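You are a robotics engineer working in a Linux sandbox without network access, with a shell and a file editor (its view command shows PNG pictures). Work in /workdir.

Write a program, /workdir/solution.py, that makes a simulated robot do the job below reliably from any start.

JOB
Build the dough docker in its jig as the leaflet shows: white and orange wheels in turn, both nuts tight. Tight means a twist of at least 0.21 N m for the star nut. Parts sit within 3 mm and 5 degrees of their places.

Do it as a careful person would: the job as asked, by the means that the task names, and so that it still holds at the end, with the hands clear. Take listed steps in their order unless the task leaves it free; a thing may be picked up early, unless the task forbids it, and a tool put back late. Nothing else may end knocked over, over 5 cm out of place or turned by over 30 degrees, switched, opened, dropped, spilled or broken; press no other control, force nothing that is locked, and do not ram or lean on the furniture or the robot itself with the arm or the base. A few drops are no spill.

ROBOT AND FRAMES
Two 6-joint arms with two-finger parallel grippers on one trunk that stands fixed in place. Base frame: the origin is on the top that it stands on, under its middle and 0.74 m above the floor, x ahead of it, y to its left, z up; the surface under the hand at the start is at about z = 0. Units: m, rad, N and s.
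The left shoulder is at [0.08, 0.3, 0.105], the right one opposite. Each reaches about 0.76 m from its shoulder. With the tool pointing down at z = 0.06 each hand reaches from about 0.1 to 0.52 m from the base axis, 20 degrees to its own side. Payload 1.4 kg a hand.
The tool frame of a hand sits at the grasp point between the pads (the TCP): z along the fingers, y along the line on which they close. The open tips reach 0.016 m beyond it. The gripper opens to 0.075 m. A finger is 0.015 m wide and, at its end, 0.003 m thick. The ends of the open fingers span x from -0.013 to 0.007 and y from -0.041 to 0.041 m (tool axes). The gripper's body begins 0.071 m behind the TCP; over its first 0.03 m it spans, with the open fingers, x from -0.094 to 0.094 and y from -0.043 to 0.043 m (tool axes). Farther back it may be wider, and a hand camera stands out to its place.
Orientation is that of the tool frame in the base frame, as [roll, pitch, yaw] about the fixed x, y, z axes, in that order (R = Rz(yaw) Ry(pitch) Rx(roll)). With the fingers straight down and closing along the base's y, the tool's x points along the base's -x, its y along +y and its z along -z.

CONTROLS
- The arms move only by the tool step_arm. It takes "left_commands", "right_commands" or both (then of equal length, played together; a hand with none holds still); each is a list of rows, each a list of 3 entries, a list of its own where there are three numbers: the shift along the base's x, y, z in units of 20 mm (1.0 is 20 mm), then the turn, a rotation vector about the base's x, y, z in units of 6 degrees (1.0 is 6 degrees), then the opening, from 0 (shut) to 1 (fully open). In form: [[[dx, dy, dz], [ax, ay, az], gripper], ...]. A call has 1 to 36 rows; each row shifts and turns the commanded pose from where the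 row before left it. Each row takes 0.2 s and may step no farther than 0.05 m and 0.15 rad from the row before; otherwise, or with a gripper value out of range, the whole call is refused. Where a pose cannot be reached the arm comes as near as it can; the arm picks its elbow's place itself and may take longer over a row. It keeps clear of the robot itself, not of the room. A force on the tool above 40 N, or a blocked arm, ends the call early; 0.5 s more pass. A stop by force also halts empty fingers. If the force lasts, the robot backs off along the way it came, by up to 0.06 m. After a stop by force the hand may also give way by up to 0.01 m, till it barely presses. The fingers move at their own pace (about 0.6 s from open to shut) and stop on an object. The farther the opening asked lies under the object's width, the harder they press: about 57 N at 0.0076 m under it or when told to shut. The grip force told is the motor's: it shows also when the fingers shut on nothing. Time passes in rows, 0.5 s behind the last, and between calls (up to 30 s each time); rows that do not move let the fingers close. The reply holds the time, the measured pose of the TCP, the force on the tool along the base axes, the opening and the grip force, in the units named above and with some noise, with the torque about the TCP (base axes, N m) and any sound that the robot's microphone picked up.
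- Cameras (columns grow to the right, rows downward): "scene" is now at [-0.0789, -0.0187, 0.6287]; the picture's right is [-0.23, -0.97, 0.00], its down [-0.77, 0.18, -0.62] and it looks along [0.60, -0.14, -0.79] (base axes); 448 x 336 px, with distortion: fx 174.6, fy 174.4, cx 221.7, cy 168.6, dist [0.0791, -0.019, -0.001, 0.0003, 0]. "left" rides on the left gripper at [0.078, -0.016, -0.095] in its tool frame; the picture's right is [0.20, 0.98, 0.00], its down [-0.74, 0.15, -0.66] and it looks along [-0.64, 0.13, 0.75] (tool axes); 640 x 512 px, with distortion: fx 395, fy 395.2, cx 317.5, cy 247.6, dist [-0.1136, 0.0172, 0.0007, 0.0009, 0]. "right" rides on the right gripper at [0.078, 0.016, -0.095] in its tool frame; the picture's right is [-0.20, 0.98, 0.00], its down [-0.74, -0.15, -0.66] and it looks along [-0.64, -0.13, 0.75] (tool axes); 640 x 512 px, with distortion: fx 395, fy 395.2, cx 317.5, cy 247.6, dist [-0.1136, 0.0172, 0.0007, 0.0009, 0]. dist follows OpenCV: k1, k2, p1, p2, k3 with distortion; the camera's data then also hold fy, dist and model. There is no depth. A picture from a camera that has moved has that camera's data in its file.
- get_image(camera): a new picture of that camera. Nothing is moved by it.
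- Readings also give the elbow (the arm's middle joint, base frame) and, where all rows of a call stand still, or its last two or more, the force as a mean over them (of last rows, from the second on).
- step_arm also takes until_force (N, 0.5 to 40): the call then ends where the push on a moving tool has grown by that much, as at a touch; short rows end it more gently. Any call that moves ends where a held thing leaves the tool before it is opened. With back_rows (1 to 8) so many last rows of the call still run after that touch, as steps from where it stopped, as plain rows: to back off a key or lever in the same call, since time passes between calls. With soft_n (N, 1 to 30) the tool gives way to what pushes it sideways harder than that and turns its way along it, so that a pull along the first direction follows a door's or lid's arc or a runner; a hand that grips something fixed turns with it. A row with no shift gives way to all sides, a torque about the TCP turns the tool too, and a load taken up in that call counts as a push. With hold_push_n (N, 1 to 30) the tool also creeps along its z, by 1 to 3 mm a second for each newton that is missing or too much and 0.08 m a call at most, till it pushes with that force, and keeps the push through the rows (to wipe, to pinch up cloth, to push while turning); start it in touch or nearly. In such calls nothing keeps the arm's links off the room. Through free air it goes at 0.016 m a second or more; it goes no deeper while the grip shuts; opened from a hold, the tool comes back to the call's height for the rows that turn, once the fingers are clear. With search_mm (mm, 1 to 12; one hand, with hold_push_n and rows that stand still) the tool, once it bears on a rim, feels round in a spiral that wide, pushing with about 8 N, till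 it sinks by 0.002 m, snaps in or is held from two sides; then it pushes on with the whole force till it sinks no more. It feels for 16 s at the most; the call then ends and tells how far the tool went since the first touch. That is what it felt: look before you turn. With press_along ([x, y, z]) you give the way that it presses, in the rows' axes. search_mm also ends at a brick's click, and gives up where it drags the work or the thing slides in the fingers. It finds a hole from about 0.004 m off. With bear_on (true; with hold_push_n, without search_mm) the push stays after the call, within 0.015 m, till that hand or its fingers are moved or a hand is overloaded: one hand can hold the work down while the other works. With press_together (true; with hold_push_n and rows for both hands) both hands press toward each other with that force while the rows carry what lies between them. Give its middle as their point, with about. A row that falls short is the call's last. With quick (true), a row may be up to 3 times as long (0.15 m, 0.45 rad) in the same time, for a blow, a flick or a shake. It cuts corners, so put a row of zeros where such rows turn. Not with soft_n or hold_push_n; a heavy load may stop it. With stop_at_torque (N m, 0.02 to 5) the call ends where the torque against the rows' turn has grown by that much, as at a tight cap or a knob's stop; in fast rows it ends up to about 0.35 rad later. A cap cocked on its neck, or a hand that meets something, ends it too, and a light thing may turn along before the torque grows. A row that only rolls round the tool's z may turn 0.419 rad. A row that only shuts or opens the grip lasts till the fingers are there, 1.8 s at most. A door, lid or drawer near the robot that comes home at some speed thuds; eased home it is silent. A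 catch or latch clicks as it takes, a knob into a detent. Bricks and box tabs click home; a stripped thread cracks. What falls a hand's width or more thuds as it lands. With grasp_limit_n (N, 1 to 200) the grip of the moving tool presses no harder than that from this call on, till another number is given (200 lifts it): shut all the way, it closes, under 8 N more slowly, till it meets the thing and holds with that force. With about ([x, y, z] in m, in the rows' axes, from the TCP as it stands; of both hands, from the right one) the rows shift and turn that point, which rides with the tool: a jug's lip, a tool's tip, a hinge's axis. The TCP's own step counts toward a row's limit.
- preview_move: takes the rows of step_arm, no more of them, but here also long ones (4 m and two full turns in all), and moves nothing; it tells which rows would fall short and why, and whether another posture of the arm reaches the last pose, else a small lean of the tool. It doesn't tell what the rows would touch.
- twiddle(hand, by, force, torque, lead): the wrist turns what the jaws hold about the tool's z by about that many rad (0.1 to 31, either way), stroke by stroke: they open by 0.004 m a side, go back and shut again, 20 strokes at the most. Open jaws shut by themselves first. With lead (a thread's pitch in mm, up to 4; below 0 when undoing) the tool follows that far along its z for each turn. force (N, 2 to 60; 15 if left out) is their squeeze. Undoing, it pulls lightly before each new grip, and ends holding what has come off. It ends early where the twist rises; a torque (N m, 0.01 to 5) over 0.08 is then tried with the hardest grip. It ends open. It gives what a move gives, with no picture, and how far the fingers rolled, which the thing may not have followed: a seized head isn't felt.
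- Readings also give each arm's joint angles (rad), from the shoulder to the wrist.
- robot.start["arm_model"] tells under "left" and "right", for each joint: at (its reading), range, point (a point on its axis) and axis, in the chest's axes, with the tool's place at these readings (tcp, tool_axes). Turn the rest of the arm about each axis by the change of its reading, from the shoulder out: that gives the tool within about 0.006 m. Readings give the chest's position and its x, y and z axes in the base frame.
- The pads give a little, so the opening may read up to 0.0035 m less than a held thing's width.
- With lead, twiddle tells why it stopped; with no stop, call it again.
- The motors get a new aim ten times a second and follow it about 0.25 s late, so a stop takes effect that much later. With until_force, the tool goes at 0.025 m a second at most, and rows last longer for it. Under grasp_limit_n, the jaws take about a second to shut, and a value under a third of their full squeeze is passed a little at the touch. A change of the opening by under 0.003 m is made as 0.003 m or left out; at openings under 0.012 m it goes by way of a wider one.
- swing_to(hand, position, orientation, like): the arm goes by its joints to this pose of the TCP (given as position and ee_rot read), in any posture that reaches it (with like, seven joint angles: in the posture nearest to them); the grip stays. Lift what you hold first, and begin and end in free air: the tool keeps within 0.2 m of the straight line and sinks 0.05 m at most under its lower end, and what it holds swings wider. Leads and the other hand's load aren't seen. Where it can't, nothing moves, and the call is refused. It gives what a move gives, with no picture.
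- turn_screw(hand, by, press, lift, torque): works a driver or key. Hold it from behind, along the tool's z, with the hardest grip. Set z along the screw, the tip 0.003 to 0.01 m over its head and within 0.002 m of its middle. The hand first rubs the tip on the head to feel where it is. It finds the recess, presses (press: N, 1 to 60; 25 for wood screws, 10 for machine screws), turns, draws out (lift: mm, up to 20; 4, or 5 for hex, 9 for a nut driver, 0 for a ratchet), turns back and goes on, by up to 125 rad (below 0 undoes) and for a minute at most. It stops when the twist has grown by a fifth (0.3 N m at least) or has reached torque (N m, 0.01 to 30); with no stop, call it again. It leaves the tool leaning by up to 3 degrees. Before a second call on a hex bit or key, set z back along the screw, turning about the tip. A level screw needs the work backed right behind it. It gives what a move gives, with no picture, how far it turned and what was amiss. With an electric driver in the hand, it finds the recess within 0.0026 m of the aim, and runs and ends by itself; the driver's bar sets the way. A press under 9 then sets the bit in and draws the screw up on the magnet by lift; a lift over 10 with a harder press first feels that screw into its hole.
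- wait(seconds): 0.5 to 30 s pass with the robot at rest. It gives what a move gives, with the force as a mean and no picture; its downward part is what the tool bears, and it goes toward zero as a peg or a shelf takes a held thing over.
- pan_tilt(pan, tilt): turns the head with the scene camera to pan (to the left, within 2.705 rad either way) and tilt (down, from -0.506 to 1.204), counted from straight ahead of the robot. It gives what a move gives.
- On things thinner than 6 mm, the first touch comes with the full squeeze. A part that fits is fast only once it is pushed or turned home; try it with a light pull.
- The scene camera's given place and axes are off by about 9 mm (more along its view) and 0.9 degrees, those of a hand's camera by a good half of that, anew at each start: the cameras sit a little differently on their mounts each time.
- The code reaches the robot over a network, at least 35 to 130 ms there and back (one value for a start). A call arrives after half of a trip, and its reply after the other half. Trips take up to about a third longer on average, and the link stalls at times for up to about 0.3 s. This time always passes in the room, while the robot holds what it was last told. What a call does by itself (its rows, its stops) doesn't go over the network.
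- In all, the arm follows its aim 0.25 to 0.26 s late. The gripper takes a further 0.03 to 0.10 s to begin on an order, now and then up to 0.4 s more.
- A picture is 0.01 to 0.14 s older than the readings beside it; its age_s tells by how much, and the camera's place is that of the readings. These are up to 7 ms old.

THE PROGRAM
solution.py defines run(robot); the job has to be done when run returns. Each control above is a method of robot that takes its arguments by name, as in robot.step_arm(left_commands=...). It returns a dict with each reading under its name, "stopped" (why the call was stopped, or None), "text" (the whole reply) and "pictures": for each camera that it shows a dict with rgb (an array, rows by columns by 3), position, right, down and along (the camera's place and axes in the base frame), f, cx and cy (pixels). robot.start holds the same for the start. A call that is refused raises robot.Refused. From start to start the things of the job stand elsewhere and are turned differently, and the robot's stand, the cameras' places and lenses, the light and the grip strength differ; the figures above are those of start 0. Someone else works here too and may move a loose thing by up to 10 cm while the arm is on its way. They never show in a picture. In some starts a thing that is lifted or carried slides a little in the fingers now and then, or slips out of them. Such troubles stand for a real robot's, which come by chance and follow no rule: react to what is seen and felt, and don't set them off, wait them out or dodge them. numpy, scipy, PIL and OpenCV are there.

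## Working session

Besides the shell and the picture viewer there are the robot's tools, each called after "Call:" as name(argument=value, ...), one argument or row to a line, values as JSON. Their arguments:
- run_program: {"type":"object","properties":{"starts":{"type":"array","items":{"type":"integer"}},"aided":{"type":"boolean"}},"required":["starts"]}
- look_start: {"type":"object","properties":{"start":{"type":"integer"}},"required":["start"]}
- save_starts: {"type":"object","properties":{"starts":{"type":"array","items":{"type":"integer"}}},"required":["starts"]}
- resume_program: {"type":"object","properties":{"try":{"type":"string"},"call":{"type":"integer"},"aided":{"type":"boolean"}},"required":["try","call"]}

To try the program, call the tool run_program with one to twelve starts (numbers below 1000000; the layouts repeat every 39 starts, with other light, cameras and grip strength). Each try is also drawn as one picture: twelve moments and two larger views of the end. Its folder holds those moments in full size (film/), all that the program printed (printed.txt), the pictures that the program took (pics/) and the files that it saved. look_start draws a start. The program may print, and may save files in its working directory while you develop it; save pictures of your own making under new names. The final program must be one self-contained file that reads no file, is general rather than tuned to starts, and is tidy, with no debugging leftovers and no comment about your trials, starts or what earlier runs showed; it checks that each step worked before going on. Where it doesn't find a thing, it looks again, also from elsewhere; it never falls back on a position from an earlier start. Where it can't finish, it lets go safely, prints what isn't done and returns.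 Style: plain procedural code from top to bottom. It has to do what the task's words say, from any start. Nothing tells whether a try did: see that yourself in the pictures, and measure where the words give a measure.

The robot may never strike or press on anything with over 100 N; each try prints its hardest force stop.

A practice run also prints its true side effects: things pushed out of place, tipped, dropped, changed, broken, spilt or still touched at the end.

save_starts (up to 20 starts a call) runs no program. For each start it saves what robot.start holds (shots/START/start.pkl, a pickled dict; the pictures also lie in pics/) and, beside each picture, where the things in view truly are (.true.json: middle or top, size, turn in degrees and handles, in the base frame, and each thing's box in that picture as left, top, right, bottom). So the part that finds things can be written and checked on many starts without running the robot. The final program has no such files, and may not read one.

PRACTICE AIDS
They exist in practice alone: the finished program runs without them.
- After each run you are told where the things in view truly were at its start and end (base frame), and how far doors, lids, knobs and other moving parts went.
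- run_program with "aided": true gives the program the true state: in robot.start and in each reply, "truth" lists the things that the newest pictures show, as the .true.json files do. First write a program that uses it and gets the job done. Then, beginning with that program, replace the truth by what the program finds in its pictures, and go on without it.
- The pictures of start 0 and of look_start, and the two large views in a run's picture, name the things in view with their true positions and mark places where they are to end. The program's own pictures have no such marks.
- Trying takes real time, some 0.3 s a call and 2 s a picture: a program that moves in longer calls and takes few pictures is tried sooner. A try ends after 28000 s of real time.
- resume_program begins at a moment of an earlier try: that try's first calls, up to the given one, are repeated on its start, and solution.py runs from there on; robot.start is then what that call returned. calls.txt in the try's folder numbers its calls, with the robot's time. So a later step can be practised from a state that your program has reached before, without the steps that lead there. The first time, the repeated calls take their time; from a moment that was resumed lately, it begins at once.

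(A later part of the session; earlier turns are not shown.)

```bash
cd /workdir && cat src/c_motion.py src/d_vision.py
```

```text
# ---------------------------------------------------------------- moving the soft arms
# A link stands at motor angle + offset + flex under gravity + backlash. A motor stops short of
# its command by a friction lag, which is learned for both directions and fed forward.

ARM = {hand: {"slack": np.zeros(6), "lag": np.zeros((2, 6)), "grip": 1.0, "held": None} for hand in HANDS}
BACKLASH = np.array([0.15, 0.04, 0.03, 0.05, 0.08, 0.08]) * DEG
FRICTION = np.array([0.46, 0.5, 0.5, 1.2, 0.92, 0.75]) * DEG


def gravity_torque(hand, q):
    tool, places, axes = chain(hand, q)
    masses = ((0.9, 1, places[..., 2, :]), (0.7, 2, places[..., 3, :]), (0.6, 3, places[..., 4, :]),
              (0.8, 5, apply(tool, [-0.03, 0, -0.1])))
    return sum(9.8 * mass * (np.arange(6) <= last) * np.cross(axes, where[..., None, :] - places)[..., 2]
               for mass, last, where in masses)


def link_errors(hand, q, slack):
    offset, flex, backlash = ERRORS[hand][:3]
    return offset + flex * gravity_torque(hand, q) + (BACKLASH + backlash) * slack


def friction_lag(hand, q, way):
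    """How far commands must lead joints that move this way (+1, -1 or 0)."""
    load = gravity_torque(hand, q) * [0, 1, 1, 0, 0, 0] * DEG
    return way * (FRICTION + 0.105 * np.abs(load) + np.where(way > 0, *ARM[hand]["lag"])) + 0.03 * load


def joints(hand):
    """The links' true angles now."""
    arm = ARM[hand]
    return arm["motors"] + link_errors(hand, arm["motors"], arm["slack"])


def tool_pose(hand):
    return forward(hand, joints(hand))


def follow_motors(arm, motors):
    arm["slack"] = np.clip(arm["slack"] - (motors - arm["motors"]) / BACKLASH, -1, 1)
    arm["motors"] = motors


def take_readings(reply):
    for hand, arm in ARM.items():
        motors = backward(hand, read_pose(reply, hand), as_read=True)
        if not np.abs(motors - read_joints(reply, hand)).max() < DEG:
            motors = read_joints(reply, hand)
        arm.setdefault("motors", motors)
        follow_motors(arm, motors)
        arm["width"] = reply[hand + "_width"]
        arm["reply"] = reply


def reset_command(robot, hand):
    """Makes the commanded pose known again: it is set to where the hand is."""
    reply = ARM[hand]["reply"]
    ARM[hand]["command"] = read_pose(reply, hand)
    take_readings(robot.swing_to(hand=hand, position=reply[hand + "_position"], orientation=reply[hand + "_ee_rot"],
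                                 like=reply[hand + "_joint angles"]))


def play(robot, hand, commands):
    """Sends joint commands as rows. False if the robot cut them short."""
    arm, rows = ARM[hand], []
    for goal in forward(hand, np.clip(commands, LOW + 0.002, HIGH - 0.002), as_read=True):
        shift = goal[:3, 3] - arm["command"][:3, 3]
        spin = rotvec(goal[:3, :3] @ arm["command"][:3, :3].T)
        n = int(max(np.linalg.norm(shift) / 0.049, np.linalg.norm(spin) / 0.148)) + 1
        rows += [[(shift / n / 0.02).tolist(), (spin / n / (6 * DEG)).tolist(), float(arm["grip"])]] * n
        arm["command"] = goal
    for first in range(0, len(rows), 36):
        reply = robot.step_arm(**{hand + "_commands": rows[first:first + 36]})
        if reply["stopped"] or "out of reach" in reply["text"]:
            print("cut short:", reply["stopped"] or reply["text"].split("time_s")[0])
            take_readings(reply)
            reset_command(robot, hand)
            return False
    arm["reply"] = reply
    return True


def follow(robot, hand, path, free=False, boost=0.0):
    """Takes the links through a path of true joint angles, one per row. A move in `free` air teaches the lag."""
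    arm = ARM[hand]
    path, start, before = np.atleast_2d(path), joints(hand), arm["motors"]
    way, rest = np.zeros_like(path), start.copy()
    for i, q in enumerate(path):
        moves = np.abs(q - rest) > 0.06 * DEG
        way[i] = np.where(moves, np.sign(q - rest), way[i - 1] if i else 0)
        rest[moves] = q[moves]
    motors = path - link_errors(hand, path - ERRORS[hand][0], np.where(way, -way, arm["slack"]))
    commands = motors + friction_lag(hand, motors, way) + boost * way
    if not play(robot, hand, np.vstack([commands[0] - (path[0] - start), commands, commands[-1]])):
        return False
    for passed in motors[:-2]:
        follow_motors(arm, passed)
    take_readings(arm["reply"])
    short = (motors[-1] - arm["motors"]) * way[-1] + boost
    moved = (arm["motors"] - before) * way[-1] > 0.3 * DEG
    arm["lag"] += 0.15 * free * moved * np.clip(short, -0.5 * DEG, 0.5 * DEG) * [way[-1] > 0, way[-1] < 0]
    return True


def joint_line(hand, start, goal, speed=0.035):
    """An eased straight line in joint space, with at most `speed` metres a row."""
    tools = forward(hand, np.linspace(start, goal, 9))
    length = max(np.linalg.norm(np.diff(tools[:, :3, 3], axis=0), axis=1).sum(), 0.3 * np.abs(goal - start).max())
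    n = int(1.5 * length / speed) + 2
    share = np.linspace(0, 1, n + 1)[1:, None]
    return start + (goal - start) * share ** 2 * (3 - 2 * share)


def straight_line(hand, goal, speed, start=None):
    """Joint angles along a straight line of the tool, with at most `speed` metres a row."""
    start = tool_pose(hand) if start is None else start
    shift, spin = goal[:3, 3] - start[:3, 3], rotvec(goal[:3, :3] @ start[:3, :3].T)
    n = int(max(np.linalg.norm(shift), 0.15 * np.linalg.norm(spin)) / speed) + 1
    share = np.linspace(0, 1, n + 1)[1:, None]
    return backward(hand, pose(start[:3, 3] + share * shift, rotmat(share * spin) @ start[:3, :3]))


def slide(robot, hand, goal, speed=0.008, free=False):
    path = straight_line(hand, goal, speed)
    return np.isfinite(path).all() and follow(robot, hand, path, free)


def settle(robot, hand, goal, point=(0, 0, 0.012), tolerance=(0.6, 0.6, 0.8), tries=8):
    """Brings a point of the hand to where it is at the goal pose, to within so many millimetres.

    A sticking joint cannot make a tiny step, so each try moves only the joints that help most,
    and a wrist joint takes a run-up.
    """
    weights = np.r_[1000 / np.array(tolerance), [1 / (0.8 * DEG)] * 3]
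    boosts = np.zeros((2, 6))
    for attempt in range(tries + 1):
        q = joints(hand)
        tool, places, axes = chain(hand, q)
        here = apply(tool, point)
        miss = weights * np.r_[apply(goal, point) - here, rotvec(goal[:3, :3] @ tool[:3, :3].T)]
        if miss @ miss < 1.5 or attempt == tries:
            return miss @ miss < 6
        slopes = weights[:, None] * np.c_[np.cross(axes, here - places), axes].T
        best = (np.inf, None)
        for choice in range(1, 64):
            used = choice >> np.arange(6) & 1
            step = np.linalg.lstsq(slopes * used, miss, rcond=None)[0] * used
            step[:3] = np.sign(step[:3]) * np.maximum(np.abs(step[:3]), 0.22 * DEG)
            cost = ((miss - slopes @ step) ** 2).sum() + ((slopes * used * 0.1 * DEG) ** 2).sum()
            best = min(best, (cost, step), key=lambda option: option[0])
        step = best[1]
        run_up = np.sign(step) * (np.abs(step) < 0.35 * DEG) * (np.arange(6) > 2) * 0.6 * DEG
        path = [q + step - run_up] * 3 * int(run_up.any()) + [q + step - run_up / 2, q + step]
        if not follow(robot, hand, path, True, np.where(step > 0, *boosts)):
            return False
        short = (q + step - joints(hand)) * np.sign(step)
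        boosts += 0.6 * np.clip(short, -0.3 * DEG, 0.3 * DEG) * [step > 0, step < 0]


def set_grip(robot, hand, width):
    ARM[hand]["grip"] = min(width / 0.075, 1.0)
    take_readings(robot.step_arm(**{hand + "_commands": [[[0, 0, 0], [0, 0, 0], float(ARM[hand]["grip"])]]}))
    return ARM[hand]["width"]


# ---------------------------------------------------------------- seeing

MOUNT = {"left": pose([0.0778, -0.0161, -0.0946], turn(Z, 78.3 * DEG) @ turn(X, -41.03 * DEG)),
         "right": pose([0.0779, 0.0161, -0.0952], turn(Z, 101.7 * DEG) @ turn(X, -41.03 * DEG))}
# Colours relative to the table's, as logarithms of red / green, green / blue and green.
COLOURS = {"table": [(0, 0, 0.2), (0, 0, -0.1), (0, 0.05, -0.45)], "white": [(-0.14, -0.26, 0.2), (-0.14, -0.26, -0.15)],
           "orange": [(0.44, 0.43, -0.5)], "blue": [(-0.58, -0.8, -0.55)],
           "black": [(-0.15, -0.3, -0.8), (-0.15, -0.3, -1.3)], "brown": [(0.1, -0.17, -0.9)], "wood": [(0.14, 0.1, -0.3)]}


def mount(hand):
    return nudged(MOUNT[hand], ERRORS[hand][3])


def place_view(view):
    hand = view["hand"]
    view["tool"] = forward(hand, view["motors"] + link_errors(hand, view["motors"], view["slack"]))
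    view["camera"] = view["tool"] @ mount(hand)


def to_pixels(view, points):
    """Pixels of points given in the base frame; far outside the picture if they are out of sight."""
    local = apply(inverse(view["camera"]), points)
    depth = np.maximum(local[:, 2], 1e-4)
    x, y = local[:, 0] / depth, local[:, 1] / depth
    r = np.minimum(x * x + y * y, 3)
    k1, k2, p1, p2 = view["dist"][:4]
    scale = 1 + k1 * r + k2 * r * r
    return np.c_[x * scale + 2 * p1 * x * y + p2 * (r + 2 * x * x),
                 y * scale + p1 * (r + 2 * y * y) + 2 * p2 * x * y] * view["lens"][[0, 1], [0, 1]] + view["lens"][:2, 2]


def on_level(view, pixels, height):
    """Where the rays through pixels meet a level plane; NaN above the horizon."""
    flat = cv2.undistortPoints(np.array(pixels, float).reshape(-1, 1, 2), view["lens"], view["dist"])[:, 0]
    rays = np.c_[flat, np.ones(len(flat))] @ view["camera"][:3, :3].T
    reach = (height - view["camera"][2, 3]) / rays[:, 2]
    return view["camera"][:3, 3] + rays * np.where(reach > 0, reach, np.nan)[:, None]


def in_picture(pixels, border=4):
    return ((pixels > border) & (pixels < np.array([639, 511]) - border)).all(1)


def make_view(hand, picture):
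    arm = ARM[hand]
    camera = pose(picture["position"], Rotation.from_matrix(
        np.array([picture["right"], picture["down"], picture["along"]]).T).as_matrix())
    view = {"hand": hand, "motors": backward(hand, camera @ inverse(MOUNT[hand]), as_read=True),
            "slack": arm["slack"].copy(), "width": arm["width"], "dist": np.array(picture["dist"], float), "sightings": [],
            "lens": np.array([[picture["f"], 0, picture["cx"]], [0, picture["fy"], picture["cy"]], [0, 0, 1]])}
    place_view(view)
    rgb = cv2.GaussianBlur(np.asarray(picture["rgb"], np.float32), (0, 0), 0.7) + 3
    smooth = np.log(cv2.GaussianBlur(rgb, (0, 0), 0.9))
    tones = np.dstack([smooth[..., 0] - smooth[..., 1], smooth[..., 1] - smooth[..., 2], smooth[..., 1]])
    sample = tones[::4, ::4].reshape(-1, 3)
    woody = sample[(sample[:, 0] + sample[:, 1] > 0.3) & (sample[:, 1] > 0.18) & (sample[:, 1] < 0.75)]
    woody = woody[woody[:, 2] >= np.median(woody[:, 2]) - 0.15] if len(woody) else woody
    if len(woody) > 2500 or "table" not in arm:
        arm["table"] = np.median(woody if len(woody) else sample, axis=0)
    tones = (tones - arm["table"]).astype(np.float32)
    gaps = [np.min([((tones - np.float32(c)) ** 2) @ np.float32([1, 1, 0.12]) for c in shades], axis=0)
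            for shades in COLOURS.values()]
    view["colours"], view["tones"] = np.argmin(gaps, axis=0), tones
    view["image"] = np.sqrt(rgb / np.float32(np.exp(arm["table"][2])))
    return view


def unhidden(view, model, where, points, blockers):
    """Which points of a shape at a pose are in sight of the camera."""
    eye = view["camera"][:3, 3]
    world = apply(where, points)
    keep = in_picture(to_pixels(view, world))
    for other, place, margin in [(model, where, -0.0003)] + [(*blocker, 0.0012) for blocker in blockers]:
        back = inverse(place)
        keep[keep] = ~hidden(other, apply(back, eye), apply(back, world[keep]), margin)
    return keep


def visible_edges(view, model, where, blockers):
    edges = model["edges"]
    rays = apply(inverse(where), view["camera"][:3, 3]) - edges[:, :3]
    rays /= np.linalg.norm(rays, axis=1)[:, None]
    one, other = (rays * edges[:, 6:9]).sum(1), (rays * edges[:, 9:12]).sum(1)
    drawn = (one * other < 0) | (edges[:, 12] > 0) & (np.minimum(one, other) > 0.2)
    edges = edges[drawn & (np.abs((rays * edges[:, 3:6]).sum(1)) < 0.95)]
    return edges[unhidden(view, model, where, edges[:, :3], blockers)]


def edge_pixels(view, where, edges):
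    pixels = to_pixels(view, apply(where, edges[:, :3]))
    along = to_pixels(view, apply(where, edges[:, :3] + 1e-4 * edges[:, 3:6])) - pixels
    return pixels, along[:, ::-1] * [-1, 1] / np.linalg.norm(along, axis=1)[:, None]


def nearest_edges(view, pixels, normals, reach):
    """Offset along each normal to the likeliest edge in the picture, and that edge's clearness (0 to 1)."""
    offsets = np.arange(-np.ceil(2 * reach) - 1, np.ceil(2 * reach) + 1.1, 0.5)
    line = pixels[:, None] + offsets[:, None] * normals[:, None]
    profile = sum(cv2.remap(view["image"], (line + side * normals[:, None, ::-1] * [-1, 1]).astype(np.float32), None,
                            cv2.INTER_LINEAR, borderMode=cv2.BORDER_REPLICATE) for side in (-1, 0, 1)) / 3
    slope = np.linalg.norm(profile[:, 2:] - profile[:, :-2], axis=2)
    left, middle, right = slope[:, :-2], slope[:, 1:-1], slope[:, 2:]
    peak = offsets[2:-2] + 0.25 * (left - right) / np.minimum(left - 2 * middle + right, -1e-9)
    clear = np.where((middle >= left) & (middle >= right), middle ** 2 / (middle ** 2 + 0.035 ** 2), 0)
    pick = np.arange(len(pixels)), (clear * np.sqrt(middle) * np.exp(-0.5 * (peak / reach) ** 2)).argmax(1)
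    return np.where(clear[pick] > 0, peak[pick], 0), clear[pick]


def refine(view, model, where, expected, spread, blockers=(), reach=3.0):
    """Fits a shape's edges to the picture. The columns of `spread` are ways in which it may be off the expected pose."""
    prior = np.linalg.inv(spread @ spread.T)
    for reach in np.geomspace(reach, 0.9, 7):
        edges = visible_edges(view, model, where, blockers)
        if len(edges) < 12:
            return None
        pixels, normals = edge_pixels(view, where, edges)
        offsets, clear = nearest_edges(view, pixels, normals, reach)
        moves = [np.tile(axis, (len(edges), 1)) for axis in np.eye(3)] + [np.cross(a, edges[:, :3]) for a in np.eye(3)]
        slopes = np.array([((to_pixels(view, apply(where, edges[:, :3] + 1e-5 * move)) - pixels) * normals).sum(1)
                           for move in moves]).T / 1e-5
        trust = clear * np.where(edges[:, 2] < 0.0005, 0.15, 1) / 0.7 ** 2
        step = np.zeros(6)
        for _ in range(3):
            weights = trust / (1 + ((offsets - slopes @ step) / (0.7 * reach)) ** 2) ** 2
            information, pull = slopes.T @ (slopes * weights[:, None]), slopes.T @ (weights * offsets)
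            step = np.linalg.solve(information + prior, pull + prior @ difference(where, expected))
        where = nudged(where, step)
    misses = offsets - slopes @ step
    return {"pose": where, "information": information, "pull": pull - information @ step, "count": len(edges),
            "score": np.mean(clear * (np.abs(misses) < 1.0)), "debug": (pixels, normals, misses, clear, edges), "slopes": slopes}


def edge_maps(view):
    """How clear an edge there is near each pixel, for eight directions of its normal."""
    if "edge maps" not in view:
        image = cv2.GaussianBlur(view["image"], (0, 0), 1.0)
        dx, dy = (cv2.Sobel(image, -1, *order) / 8 for order in ((1, 0), (0, 1)))
        xx, xy, yy = (dx * dx).sum(2), (dx * dy).sum(2), (dy * dy).sum(2)
        maps = []
        for angle in np.arange(8) * np.pi / 8:
            c, s = np.cos(angle, dtype=np.float32), np.sin(angle, dtype=np.float32)
            across = c * c * xx + 2 * c * s * xy + s * s * yy
            maps.append(np.maximum(3 * across - 2 * (xx + yy), 0) / (xx + yy + np.float32(0.02 ** 2)))
        view["edge maps"] = np.array(maps)
    return view["edge maps"]


def colour_map(view, colour):
    return (view["colours"] == list(COLOURS).index(colour)).astype(np.float32)


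def inner_pixels(view, model, where, blockers=()):
    """Rows and columns of pixels that surely show the shape at this pose."""
    mask = np.zeros((512, 640), np.uint8)
    for corners in model["solids"]:
        outline = cv2.convexHull(np.clip(to_pixels(view, apply(where, corners)), -5000, 5000).round().astype(np.int32))
        cv2.fillConvexPoly(mask, outline, 1)
    points = model["skin"][unhidden(view, model, where, model["skin"], blockers)]
    u, v = to_pixels(view, apply(where, points)).round().astype(int).T
    inside = cv2.erode(mask, np.ones((7, 7)))[v, u] > 0
    return v[inside], u[inside]


def colour_share(view, model, where, colour, blockers=()):
    shown = colour_map(view, colour)[inner_pixels(view, model, where, blockers)]
    return shown.sum() / (len(shown) + 2)


def search(view, model, guess, radius, yaws=(0,), colour=None, blockers=()):
    """The pose near a guess, shifted level and turned about the vertical, that matches the picture best."""
    centre = apply(guess, model["skin"].mean(0))
    spot = to_pixels(view, centre[None])
    reach = int(min(radius * view["lens"][0, 0] / np.linalg.norm(centre - view["camera"][:3, 3]), 70)) + 1
    maps = edge_maps(view)
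    if colour:
        maps = maps * (0.3 + 0.7 * cv2.dilate(colour_map(view, colour), np.ones((5, 5))))
    maps = np.pad(maps, ((0, 0), (reach, reach), (reach, reach)))
    best = (0, None)
    for yaw in yaws:
        where = pose(centre) @ pose(rotation=turn(Z, yaw)) @ pose(-centre) @ guess
        edges = visible_edges(view, model, where, blockers)
        if len(edges) < 12:
            continue
        pixels, normals = edge_pixels(view, where, edges[::1 + len(edges) // 150])
        bins = np.round(np.arctan2(normals[:, 1], normals[:, 0]) * 8 / np.pi).astype(int) % 8
        votes = sum(maps[b, v:v + 2 * reach + 1, u:u + 2 * reach + 1] for b, (u, v) in zip(bins, pixels.round().astype(int)))
        votes = cv2.GaussianBlur(votes, (0, 0), 0.8) / (len(pixels) + 10)
        _, score, _, shift = cv2.minMaxLoc(votes)
        if score > best[0]:
            rays = on_level(view, np.vstack([spot, spot + shift - reach]), centre[2])
            best = (score, pose(rays[1] - rays[0]) @ where)
    return best[1] if best[1] is not None and np.isfinite(best[1]).all() else None


def blobs(view, colour, height, least, most):
    """Middles (at a height) of the patches of a colour that are between `least` and `most` square millimetres big."""
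    mask = cv2.morphologyEx(colour_map(view, colour).astype(np.uint8), cv2.MORPH_OPEN, np.ones((5, 5)))
    _, _, stats, middles = cv2.connectedComponentsWithStats(mask)
    found = []
    for area, spot in zip(stats[1:, 4], on_level(view, middles, height)[1:]):
        size = area * (1000 * np.linalg.norm(spot - view["camera"][:3, 3]) / view["lens"][0, 0]) ** 2
        if least < size < most and 0 < spot[0] < 0.68 and abs(spot[1]) < 0.9:
            found.append(spot)
    return found


# For each kind: middle height, apparent size (mm2), yaws to try (degrees), search radius.
LOOKS = {"jig": (0.02, 17000, range(-45, 46, 3), 0.06), "rack": (0.02, 11000, range(-45, 46, 3), 0.06),
         "handle": (0.08, 3500, range(-45, 46, 5), 0.06), "side arm": (0.006, 1900, range(-90, 90, 6), 0.015),
         "wheel": (0.014, 1100, range(0, 36, 6), 0.008), "nut": (0.012, 750, range(0, 60, 15), 0.006)}
KINDS = (("wheel", "white"), ("wheel", "orange"), ("side arm", "blue"), ("nut", "black"))


def standing(sink, lean):
    """How far a thing on the table may lie from a first guess."""
    return np.diag([0.02, 0.02, sink, lean, lean, 0.3])


def fit_near(view, kind, colour, guess, radius, yaws, spread, blockers=()):
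    """The fitted thing near a guess, or None if the picture does not bear it out."""
    model = SHAPES[kind]
    where = search(view, model, guess, radius, yaws, colour, blockers)
    fit = None if where is None else refine(view, model, where, where, spread, blockers, 3 + 250 * min(spread[2, 2], 0.02))
    if fit and fit["score"] > 0.5 and colour_share(view, model, fit["pose"], colour, blockers) > 0.5:
        return dict(fit, kind=kind, colour=colour)
    return None


def detect(view, kind, colour, spread, blockers=()):
    """All things of a kind that stand on the table in this view."""
    height, size, yaws, radius = LOOKS[kind]
    middle = SHAPES[kind]["skin"].mean(0) * [1, 1, 0] - 0.021 * (kind == "handle") * Z
    fits = [fit_near(view, kind, colour, pose(spot * [1, 1, 0] - middle), radius, np.array(yaws) * DEG, spread, blockers)
            for spot in blobs(view, colour, height, 0.4 * size, 2.2 * size)]
    return [fit for fit in fits if fit]
```

```bash
cd /workdir && cat src/e_calib.py src/f_plan.py src/g_survey.py
```

```text
# ---------------------------------------------------------------- calibrating arms and cameras
# Every sighting of the jig, of a part on the table and of the fingers tells something about the
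# arms' errors. All of them are solved together with the jig's place by least squares.

VIEWS = []
WORLD = {"jig": None, "things": [], "hands": [], "wall": np.full(200, 0.44), "bare": np.zeros((200, 80), bool)}
ERROR_SPREAD = np.array([[2 * DEG] * 6, np.array([0.1, 0.1, 0.1, 0.4, 0.4, 0.2]) * DEG, [0.05 * DEG] * 6,
                         [0.004] * 3 + [0.5 * DEG] * 3, [0.0005] * 3 + [0.4 * DEG, 0.8 * DEG, 0.01 * DEG]]).ravel()
VIEW_SPREAD = np.array([0.06, 0.04, 0.04, 0.06, 0.06, 0.06]) * DEG
FIT_FLOOR = {"jig": [0.2, 0.2, 0.3, 2, 2, 1], "table": [1e3, 1e3, 1, 15, 15, 1e3], "fingers": [0.2, 0.2, 0.2, 2, 2, 2]}


def add_sighting(view, fit, anchor):
    """Keeps a fit as a measurement in the camera's frame. The anchor tells what is known of the true pose."""
    covariance = np.linalg.inv(fit["information"] + np.eye(6))
    floor = np.diag((np.array(FIT_FLOOR[anchor]) / 1000) ** 2)
    if anchor == "table":
        floor[2, 2] = (0.004 * np.linalg.norm(fit["pose"][:3, 3] - view["camera"][:3, 3])) ** 2
    view["sightings"].append({"anchor": anchor, "seen": inverse(view["camera"]) @ fit["pose"],
                              "offset": covariance @ fit["pull"],
                              "whiten": np.linalg.cholesky(np.linalg.inv(covariance + floor)).T})
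    if not any(view is other for other in VIEWS):
        VIEWS.append(view)


def levelled(where, height=0.0):
    return pose([*where[:2, 3], height], turn(Z, np.arctan2(where[1, 0], where[0, 0])))


def effect(where, axes, pivots):
    """How turning about these axes moves a thing, as columns of six numbers in its own axes."""
    return np.c_[np.cross(axes, where[:3, 3] - pivots) @ where[:3, :3], axes @ where[:3, :3]].T


def effect_of_nudge(where, frame):
    return np.c_[np.r_[where[:3, :3].T @ frame[:3, :3], np.zeros((3, 3))], effect(where, frame[:3, :3].T, frame[:3, 3])]


def view_equations(view):
    """Whitened misfits of a view's sightings and their slopes: by its arm's 30 errors, then the jig's x, y, yaw."""
    hand = view["hand"]
    place_view(view)
    _, places, axes = chain(hand, backward(hand, view["tool"]))
    camera, torque = view["camera"], gravity_torque(hand, view["motors"])
    misfits, slopes = [], []
    for sighting in view["sightings"]:
        anchor, seen = sighting["anchor"], camera @ sighting["seen"]
        true = {"jig": WORLD["jig"], "table": levelled(seen), "fingers": view["tool"]}[anchor]
        by_joint = effect(seen, axes, places) * (anchor != "fingers")
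        slope = np.c_[by_joint, by_joint * torque, by_joint * view["slack"], effect_of_nudge(seen, camera),
                      effect_of_nudge(seen, pose(BASE[hand])) * (anchor != "fingers"), -np.eye(6)[:, [0, 1, 5]] * (anchor == "jig")]
        misfit = sighting["whiten"] @ (difference(seen, true) - sighting["offset"])
        slope = sighting["whiten"] @ slope
        wobble = slope[:, :6] * VIEW_SPREAD
        surprise = misfit @ np.linalg.solve(np.eye(6) + wobble @ wobble.T, misfit)
        sighting["surprise"] = surprise
        misfits.append((misfit, surprise))
        slopes.append(slope)
    return misfits, slopes


def calibrate(rounds=2, tolerance=25.0):
    for _ in range(rounds):
        errors = np.r_[ERRORS["left"].ravel(), ERRORS["right"].ravel(), 0, 0, 0]
        stiffness = np.r_[ERROR_SPREAD, ERROR_SPREAD, 1, 1, 1] ** -2.0
        normal, pull = np.diag(stiffness), -stiffness * errors
        for view in filter(lambda view: view["sightings"], VIEWS):
            misfits, slopes = view_equations(view)
            trust = [1 / np.sqrt(1 + surprise / tolerance) for _, surprise in misfits]
            misfit = np.concatenate([m * t for (m, _), t in zip(misfits, trust)])
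            slope = np.vstack([s * t for s, t in zip(slopes, trust)])
            wobble = slope[:, :6] * VIEW_SPREAD
            weighted = np.linalg.solve(np.eye(len(slope)) + wobble @ wobble.T, slope).T
            columns = np.r_[np.arange(30) + 30 * HANDS.index(view["hand"]), 60:63]
            normal[np.ix_(columns, columns)] += weighted @ slope
            pull[columns] += weighted @ misfit
        step = np.linalg.solve(normal, pull)
        for i, hand in enumerate(HANDS):
            ERRORS[hand] += step[30 * i:30 * i + 30].reshape(5, 6)
        if WORLD["jig"] is not None:
            WORLD["jig"] = nudged(WORLD["jig"], np.r_[step[60:62], 0, 0, 0, step[62]])
    WORLD["normal"] = normal
    for view in VIEWS:
        place_view(view)


# ---------------------------------------------------------------- keeping clear of things

LOW_THINGS = 0.055  # whatever else lies about near the parts is lower than this
WRIST_SKIN = thinned(shape(box((-94, 10), (-50, 50), (-100, -59)), lathe((30, -190), (30, -100), sides=12) - 44 * X)["skin"],
                     0.011)
CAMERA_SKIN = thinned(shape(box((72, 104), (0, 32), (-122, -88)),
                            np.vstack([box([-15], (-4, 4), (-132, -124)), box([80], (12, 20), (-112, -104))]))["skin"], 0.011)
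FINGER_SKIN = np.vstack([thinned(FINGERS[1]["skin"], 0.009), FINGERS[1]["skin"][FINGERS[1]["skin"][:, 2] > 0]])


def aimed(point, azimuth, tilt, pad=(0, 0, 0)):
    """Tool poses that bring a point of the pads to a point, pointing down and by `tilt` toward the azimuth."""
    return pose(point, turn(Z, azimuth) @ turn(Y, np.pi - tilt)) @ pose(-np.asarray(pad, float))


def raised(t, height):
    return pose(np.multiply.outer(height, Z)) @ t


def heading(t):
    return np.arctan2(t[..., 1, 0], t[..., 0, 0])


def placed_things(but=()):
    """Shapes and poses of the jig and of all known things that no hand holds."""
    skipped = list(but) + [arm["held"] for arm in ARM.values()]
    things = [(SHAPES[thing["kind"]], thing["pose"]) for thing in WORLD["things"]
              if not any(thing is other for other in skipped)]
    return things + [(SHAPES["jig"], WORLD["jig"])] * (WORLD["jig"] is not None and "jig" not in skipped)


def room_at(points, obstacles, far=0.04):
    """Distance of points to the nearest obstacle, up to `far`."""
    flat = points.reshape(-1, 3)
    room = np.full(len(flat), far)
    low, high = flat.min(0), flat.max(0)
    for model, where in obstacles:
        middle = apply(where, model["middle"])
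        if np.linalg.norm(middle - np.clip(middle, low, high)) < np.linalg.norm(model["half"]) + far:
            local = apply(inverse(where), flat)
            outside = np.linalg.norm(np.maximum(np.abs(local - model["middle"]) - model["half"], 0), axis=1)
            near = np.flatnonzero(outside < room)
            room[near] = np.minimum(room[near], np.maximum(distance_to(model, local[near]), outside[near] - 1e-9))
    return room.reshape(points.shape[:-1])


def rod_distance(points, a, b):
    a, along = a[..., None, :], (b - a)[..., None, :]
    share = np.clip(((points - a) * along).sum(-1) / (along * along).sum(-1), 0, 1)
    return np.linalg.norm(points - a - share[..., None] * along, axis=-1)


def cell_of(points):
    """Row and column in the maps of the table, which have cells of a centimetre."""
    return np.clip((points[..., 1] * 100 + 100).astype(int), 0, 199), np.clip((points[..., 0] * 100).astype(int), 0, 79)


def clearance(hand, q, width, but=(), load=None, floor=-1.0):
    """The room to spare at each row of joint angles, for the hand and for a load given by points in the tool frame.

    Fingers and load are to stay above `floor`.
    """
    tools, places, _ = chain(hand, q)
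    fingers = np.vstack([(FINGER_SKIN + width / 2 * Y) * [1, side, 1] for side in (-1, 1)])
    bulk = np.vstack([WRIST_SKIN, CAMERA_SKIN * [1, -1 if hand == "left" else 1, 1]])
    own = np.vstack([bulk, fingers] + ([] if load is None else [load]))
    points = apply(tools, own)
    cells, heights = cell_of(points), points[..., 2]
    ground = np.where(np.arange(len(own)) < len(bulk), np.where(WORLD["bare"][cells], 0.008, LOW_THINGS), floor)
    before_leaflets = WORLD["wall"][cells[0]] + 0.25 * heights - points[..., 0] - 0.005
    from_things = room_at(points, placed_things(but)) - np.clip(0.1 * (0.005 - own[:, 2]), 0, 0.004)
    other = HANDS[1 - HANDS.index(hand)]
    other_tool, other_places, _ = chain(other, joints(other))
    rods = [(BASE[hand], BASE[hand] + 0.1 * Z, 0.05), (places[:, 1], places[:, 2], 0.045), (0 * Z, [-0.06, 0, 0.65], 0.06),
            (other_places[0], other_places[2], 0.08), (other_places[2], other_places[3], 0.08),
            (other_places[3], other_tool[:3, 3], 0.13)]
    from_robot = [rod_distance(points[:, ::2], a, b).min(1) - radius for a, b, radius in rods]
    return np.min([room.min(1) for room in (heights - ground, before_leaflets, from_things)] + from_robot, axis=0)


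def load_of(hand):
    """Points on the thing that a hand holds, in the tool frame."""
    thing = ARM[hand]["held"]
    return None if thing is None else apply(thing["in hand"], thinned(SHAPES[thing["kind"]]["skin"], 0.006))


def route(hand, start, goal, margin=0.015):
    """Stops in joint space that lead from one posture to another, over the things; None if there are none."""
    def room(q):
        return clearance(hand, q, ARM[hand]["width"], load=load_of(hand), floor=LOW_THINGS - margin)

    def is_free(a, b):
        key = tuple(np.r_[a, b])
        if key not in known:
            q = np.linspace(a, b, int(np.abs(b - a).max() / 0.04) + 2)
            gaps = [np.linalg.norm(forward(hand, q)[:, :3, 3] - forward(hand, end)[:3, 3], axis=1) for end in (start, goal)]
            needed = np.minimum(np.min([end_room - 0.002 + 0.15 * gap for end_room, gap in zip(ends, gaps)], axis=0), margin)
            known[key] = (room(q) > needed).all()
        return known[key]

    known, ends, lifts = {}, room(np.array([start, goal])), (0, 0.12, 0.25, 0.45, 0.7, 1.0)
    for first, last in sorted(((a, b) for a in lifts for b in lifts), key=sum):
        stops = np.maximum([start, start - first * np.eye(6)[1], goal - last * np.eye(6)[1], goal], LOW + 0.03)
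        if all(is_free(stops[i], stops[i + 1]) for i in (0, 2, 1)):
            return stops
    return None


def travel(robot, hand, goal):
    """Takes the arm through free air to these joint angles."""
    stops = route(hand, joints(hand), goal)
    if stops is None:
        return False
    legs = [joint_line(hand, a, b) for a, b in zip(stops, stops[1:]) if np.abs(b - a).max() > 1e-6]
    return not legs or follow(robot, hand, np.vstack(legs + [goal]))


# ---------------------------------------------------------------- finding the jig and the parts

MIRROR = {"left": np.ones(6), "right": np.array([-1, 1, 1, 1, -1, -1])}
PARKED = np.array([0.6, -0.5, 0.1, 1.3, 0, 0])
SWEEP = ([(q1, -0.2, 0, 1.42, 0.45, 1.57) for q1 in (0.9, 0.45, 0, -0.45, -0.9, -1.35)] + [(-1.35, -0.2, 0, 1.42, 0.85, 1.57)]
         + [(q1, 0.25, -0.55, 1.42, -0.45, -1.57) for q1 in (-0.6, -0.15, 0.3, 0.75, 1.2)])
RACK_SEATS = {"bolt": [pose([x, 0, 0.008]) for x in (-0.06, -0.015)], "handle": [pose([0.04, 0, 0.024])]}


def look(robot, hand):
    view = make_view(hand, robot.get_image(camera=hand)["pictures"][hand])
    ARM[hand]["motors"] = view["motors"]
    return view


def in_the_way(view, but=()):
    """All that may hide something in a view."""
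    held = ARM[view["hand"]]["held"]
    riding = gripper(view["width"])
    if held is not None and not any(held is thing for thing in but):
        riding.append((SHAPES[held["kind"]], held["in hand"]))
    return [(model, view["tool"] @ place) for model, place in riding] + placed_things(but)


def table_around(view, fit):
    """The share of bare table in a ring round a thing."""
    model = SHAPES[fit["kind"]]
    ring = lathe((1, 0), sides=40) * (1.15 * model["half"] + 0.006) + model["middle"] * [1, 1, 0]
    ring = ring[unhidden(view, model, fit["pose"], ring, in_the_way(view))]
    u, v = to_pixels(view, apply(fit["pose"], ring)).round().astype(int).T
    return (colour_map(view, "table") + colour_map(view, "wood"))[v, u].sum() / (len(ring) + 1)


def things_in(view, spread, kinds=KINDS):
    """Fits of the things that stand on the table in a view, apart from those known already."""
    return [fit for kind, colour in kinds for fit in detect(view, kind, colour, spread, in_the_way(view))
            if table_around(view, fit) > 0.5]


def agreed(fits, within=0.015):
    """The best fit of each thing that was seen, the best attested first."""
    groups = []
    for fit in sorted(fits, key=lambda fit: -fit["score"] * fit["count"] ** 0.25):
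        near = [group for group in groups if group[0]["colour"] == fit["colour"]
                and np.linalg.norm(group[0]["pose"][:2, 3] - fit["pose"][:2, 3]) < within]
        near[0].append(fit) if near else groups.append([fit])
    return [group[0] for group in sorted(groups, key=lambda group: -sum(fit["score"] - 0.45 for fit in group))]


def sweep(robot, hand):
    """Pictures of the table on one side, from high above."""
    views = []
    for q in SWEEP:
        follow(robot, hand, joint_line(hand, joints(hand), MIRROR[hand] * q))
        views.append(look(robot, hand))
    return views


def calibrate_on_table(views):
    """A first calibration: the parts lie level on the table, and the jig is the same in all views."""
    for stage, spread in enumerate((standing(0.02, 0.05), standing(0.006, 0.02))):
        for view in views:
            view["sightings"].clear()
            for fit in things_in(view, spread):
                add_sighting(view, fit, "table")
        if stage:
            jigs = [(view, fit) for view in views
                    for fit in detect(view, "jig", "brown", spread, in_the_way(view, ["jig"]))]
            if jigs and WORLD["jig"] is None:
                WORLD["jig"] = levelled(agreed([fit for _, fit in jigs], 0.04)[0]["pose"])
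            for view, fit in jigs:
                if np.linalg.norm(fit["pose"][:2, 3] - WORLD["jig"][:2, 3]) < 0.04:
                    add_sighting(view, fit, "jig")
        calibrate(2, 1e4)
        calibrate(4)


def map_table(views):
    """Maps where the table is bare but for the job's things, and at which x it ends at a leaflet."""
    x, y = np.meshgrid(np.arange(80) / 100 + 0.005, np.arange(200) / 100 - 0.995)
    cells = np.c_[x.ravel(), y.ravel(), 0 * x.ravel()]
    white, table = np.zeros((2, len(cells)))
    for view in views:
        pixels = to_pixels(view, cells)
        seen = in_picture(pixels)
        u, v = pixels[seen].round().astype(int).T
        white[seen] += colour_map(view, "white")[v, u]
        table[seen] += cv2.medianBlur(colour_map(view, "table"), 5)[v, u]
    ours = room_at(cells, placed_things()) < 0.025
    sheet = ((white > table) & ~ours & (cells[:, 0] > 0.44)).reshape(x.shape).astype(np.uint8)
    sheet = cv2.morphologyEx(sheet, cv2.MORPH_CLOSE, np.ones((3, 3)))
    sheet = cv2.dilate(cv2.morphologyEx(sheet, cv2.MORPH_OPEN, np.ones((7, 2)), anchor=(0, 3)), np.ones((5, 1)))
    WORLD["wall"] = np.where(sheet, x, 0.72).min(1)
    bare = cv2.medianBlur(((table > 0) | ours).reshape(x.shape).astype(np.uint8), 3)
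    WORLD["bare"] = cv2.erode(bare, np.ones((3, 3))) > 0


def list_things(views):
    """Fills the list of things from pictures of the table."""
    WORLD["things"].clear()
    spread = standing(0.003, 0.01)
    for rack in agreed([fit for view in views for fit in things_in(view, spread, [("rack", "wood")])], 0.04)[:1]:
        where = levelled(rack["pose"])
        WORLD["things"].append({"kind": "rack", "colour": "wood", "pose": where})
        for kind, colour in (("bolt", None), ("handle", "blue")):
            WORLD["things"] += [{"kind": kind, "colour": colour, "pose": where @ seat} for seat in RACK_SEATS[kind]]
    found = agreed([fit for view in views for fit in things_in(view, spread)])
    for (kind, colour), count in zip(KINDS, (3, 2, 2, 2)):
        WORLD["things"] += [{"kind": kind, "colour": colour, "pose": levelled(fit["pose"])}
                            for fit in found if fit["colour"] == colour][:count]


def postures_seeing(hand, view, points, nearest, farthest, margin, count=20000):
    """Postures with room to spare from which the hand's camera sees all these points beside the fingers."""
    random, middle = np.random.default_rng(0), points.mean(0)
    azimuth, tilt, roll = random.uniform([-np.pi, 0, -0.6], [np.pi, 1.1, 0.6], (count, 3)).T
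    cameras = pose(middle, turn(Z, azimuth) @ turn(X, np.pi + tilt) @ turn(Z, roll))
    rays = np.c_[random.uniform([-0.45, -0.45], [0.45, -0.05], (count, 2)), np.ones(count)]
    rays *= (random.uniform(nearest, farthest, count) / np.linalg.norm(rays, axis=1))[:, None]
    cameras = cameras @ pose(-rays)
    q = backward(hand, cameras @ inverse(mount(hand)))
    local = apply(inverse(cameras), points)
    slopes = local[..., :2] / local[..., 2:]
    q = q[(joint_margin(hand, q) > 0.1) & ((slopes > [-0.8, -0.6]) & (slopes < [0.8, 0.15])).all((1, 2))][:250]
    return q[clearance(hand, q, 0.075, load=load_of(hand), floor=LOW_THINGS) > margin] if len(q) else q


def sight_jig(view, radius=0.006):
    fit = fit_near(view, "jig", "brown", WORLD["jig"], radius, [0], standing(0.3 * radius, radius), in_the_way(view, ["jig"]))
    if fit:
        add_sighting(view, fit, "jig")
        calibrate(2)
    return fit


def calibrate_on_jig(robot, hand, view):
    """Looks at the jig from postures as unlike as can be, from afar at first."""
    corners = apply(WORLD["jig"], box((-0.085, 0.085), (-0.036, 0.036), [0.018]))
    taken = [joints(hand)]
    for count, nearest, farthest, margin, radius in ((3, 0.23, 0.36, 0.03, 0.025), (7, 0.16, 0.3, 0.02, 0.012)):
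        options = postures_seeing(hand, view, corners, nearest, farthest, margin)
        for _ in range(count * (len(options) > 0)):
            taken.append(options[np.linalg.norm((options[:, None] - taken) * [1, 1, 1, 1, 1, 0.5], axis=2).min(1).argmax()])
            if travel(robot, hand, taken[-1]):
                sight_jig(look(robot, hand), radius)


def park(robot, hand):
    return travel(robot, hand, MIRROR[hand] * PARKED)


def survey(robot):
    take_readings(robot.start)
    for hand in HANDS:
        reset_command(robot, hand)
        follow(robot, hand, joint_line(hand, joints(hand), joints(hand) - [0, 0.5, 0, 0, 0, 0]))
        set_grip(robot, hand, 0)
        follow(robot, hand, joint_line(hand, joints(hand), MIRROR[hand] * PARKED))
    views = []
    for hand in HANDS:
        if WORLD["jig"] is not None and np.linalg.norm(WORLD["jig"][:3, 3] - BASE[hand]) > 0.6:
            continue
        own = sweep(robot, hand)
        views += own
        WORLD["things"].clear()
        calibrate_on_table(own)
        list_things(views)
        map_table(views)
        WORLD["hands"].append(hand)
        if WORLD["jig"] is not None:
            set_grip(robot, hand, 0.075)
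            calibrate_on_jig(robot, hand, own[0])
        park(robot, hand)
    for view in views:
        place_view(view)
    list_things(views)
    map_table(views)
```

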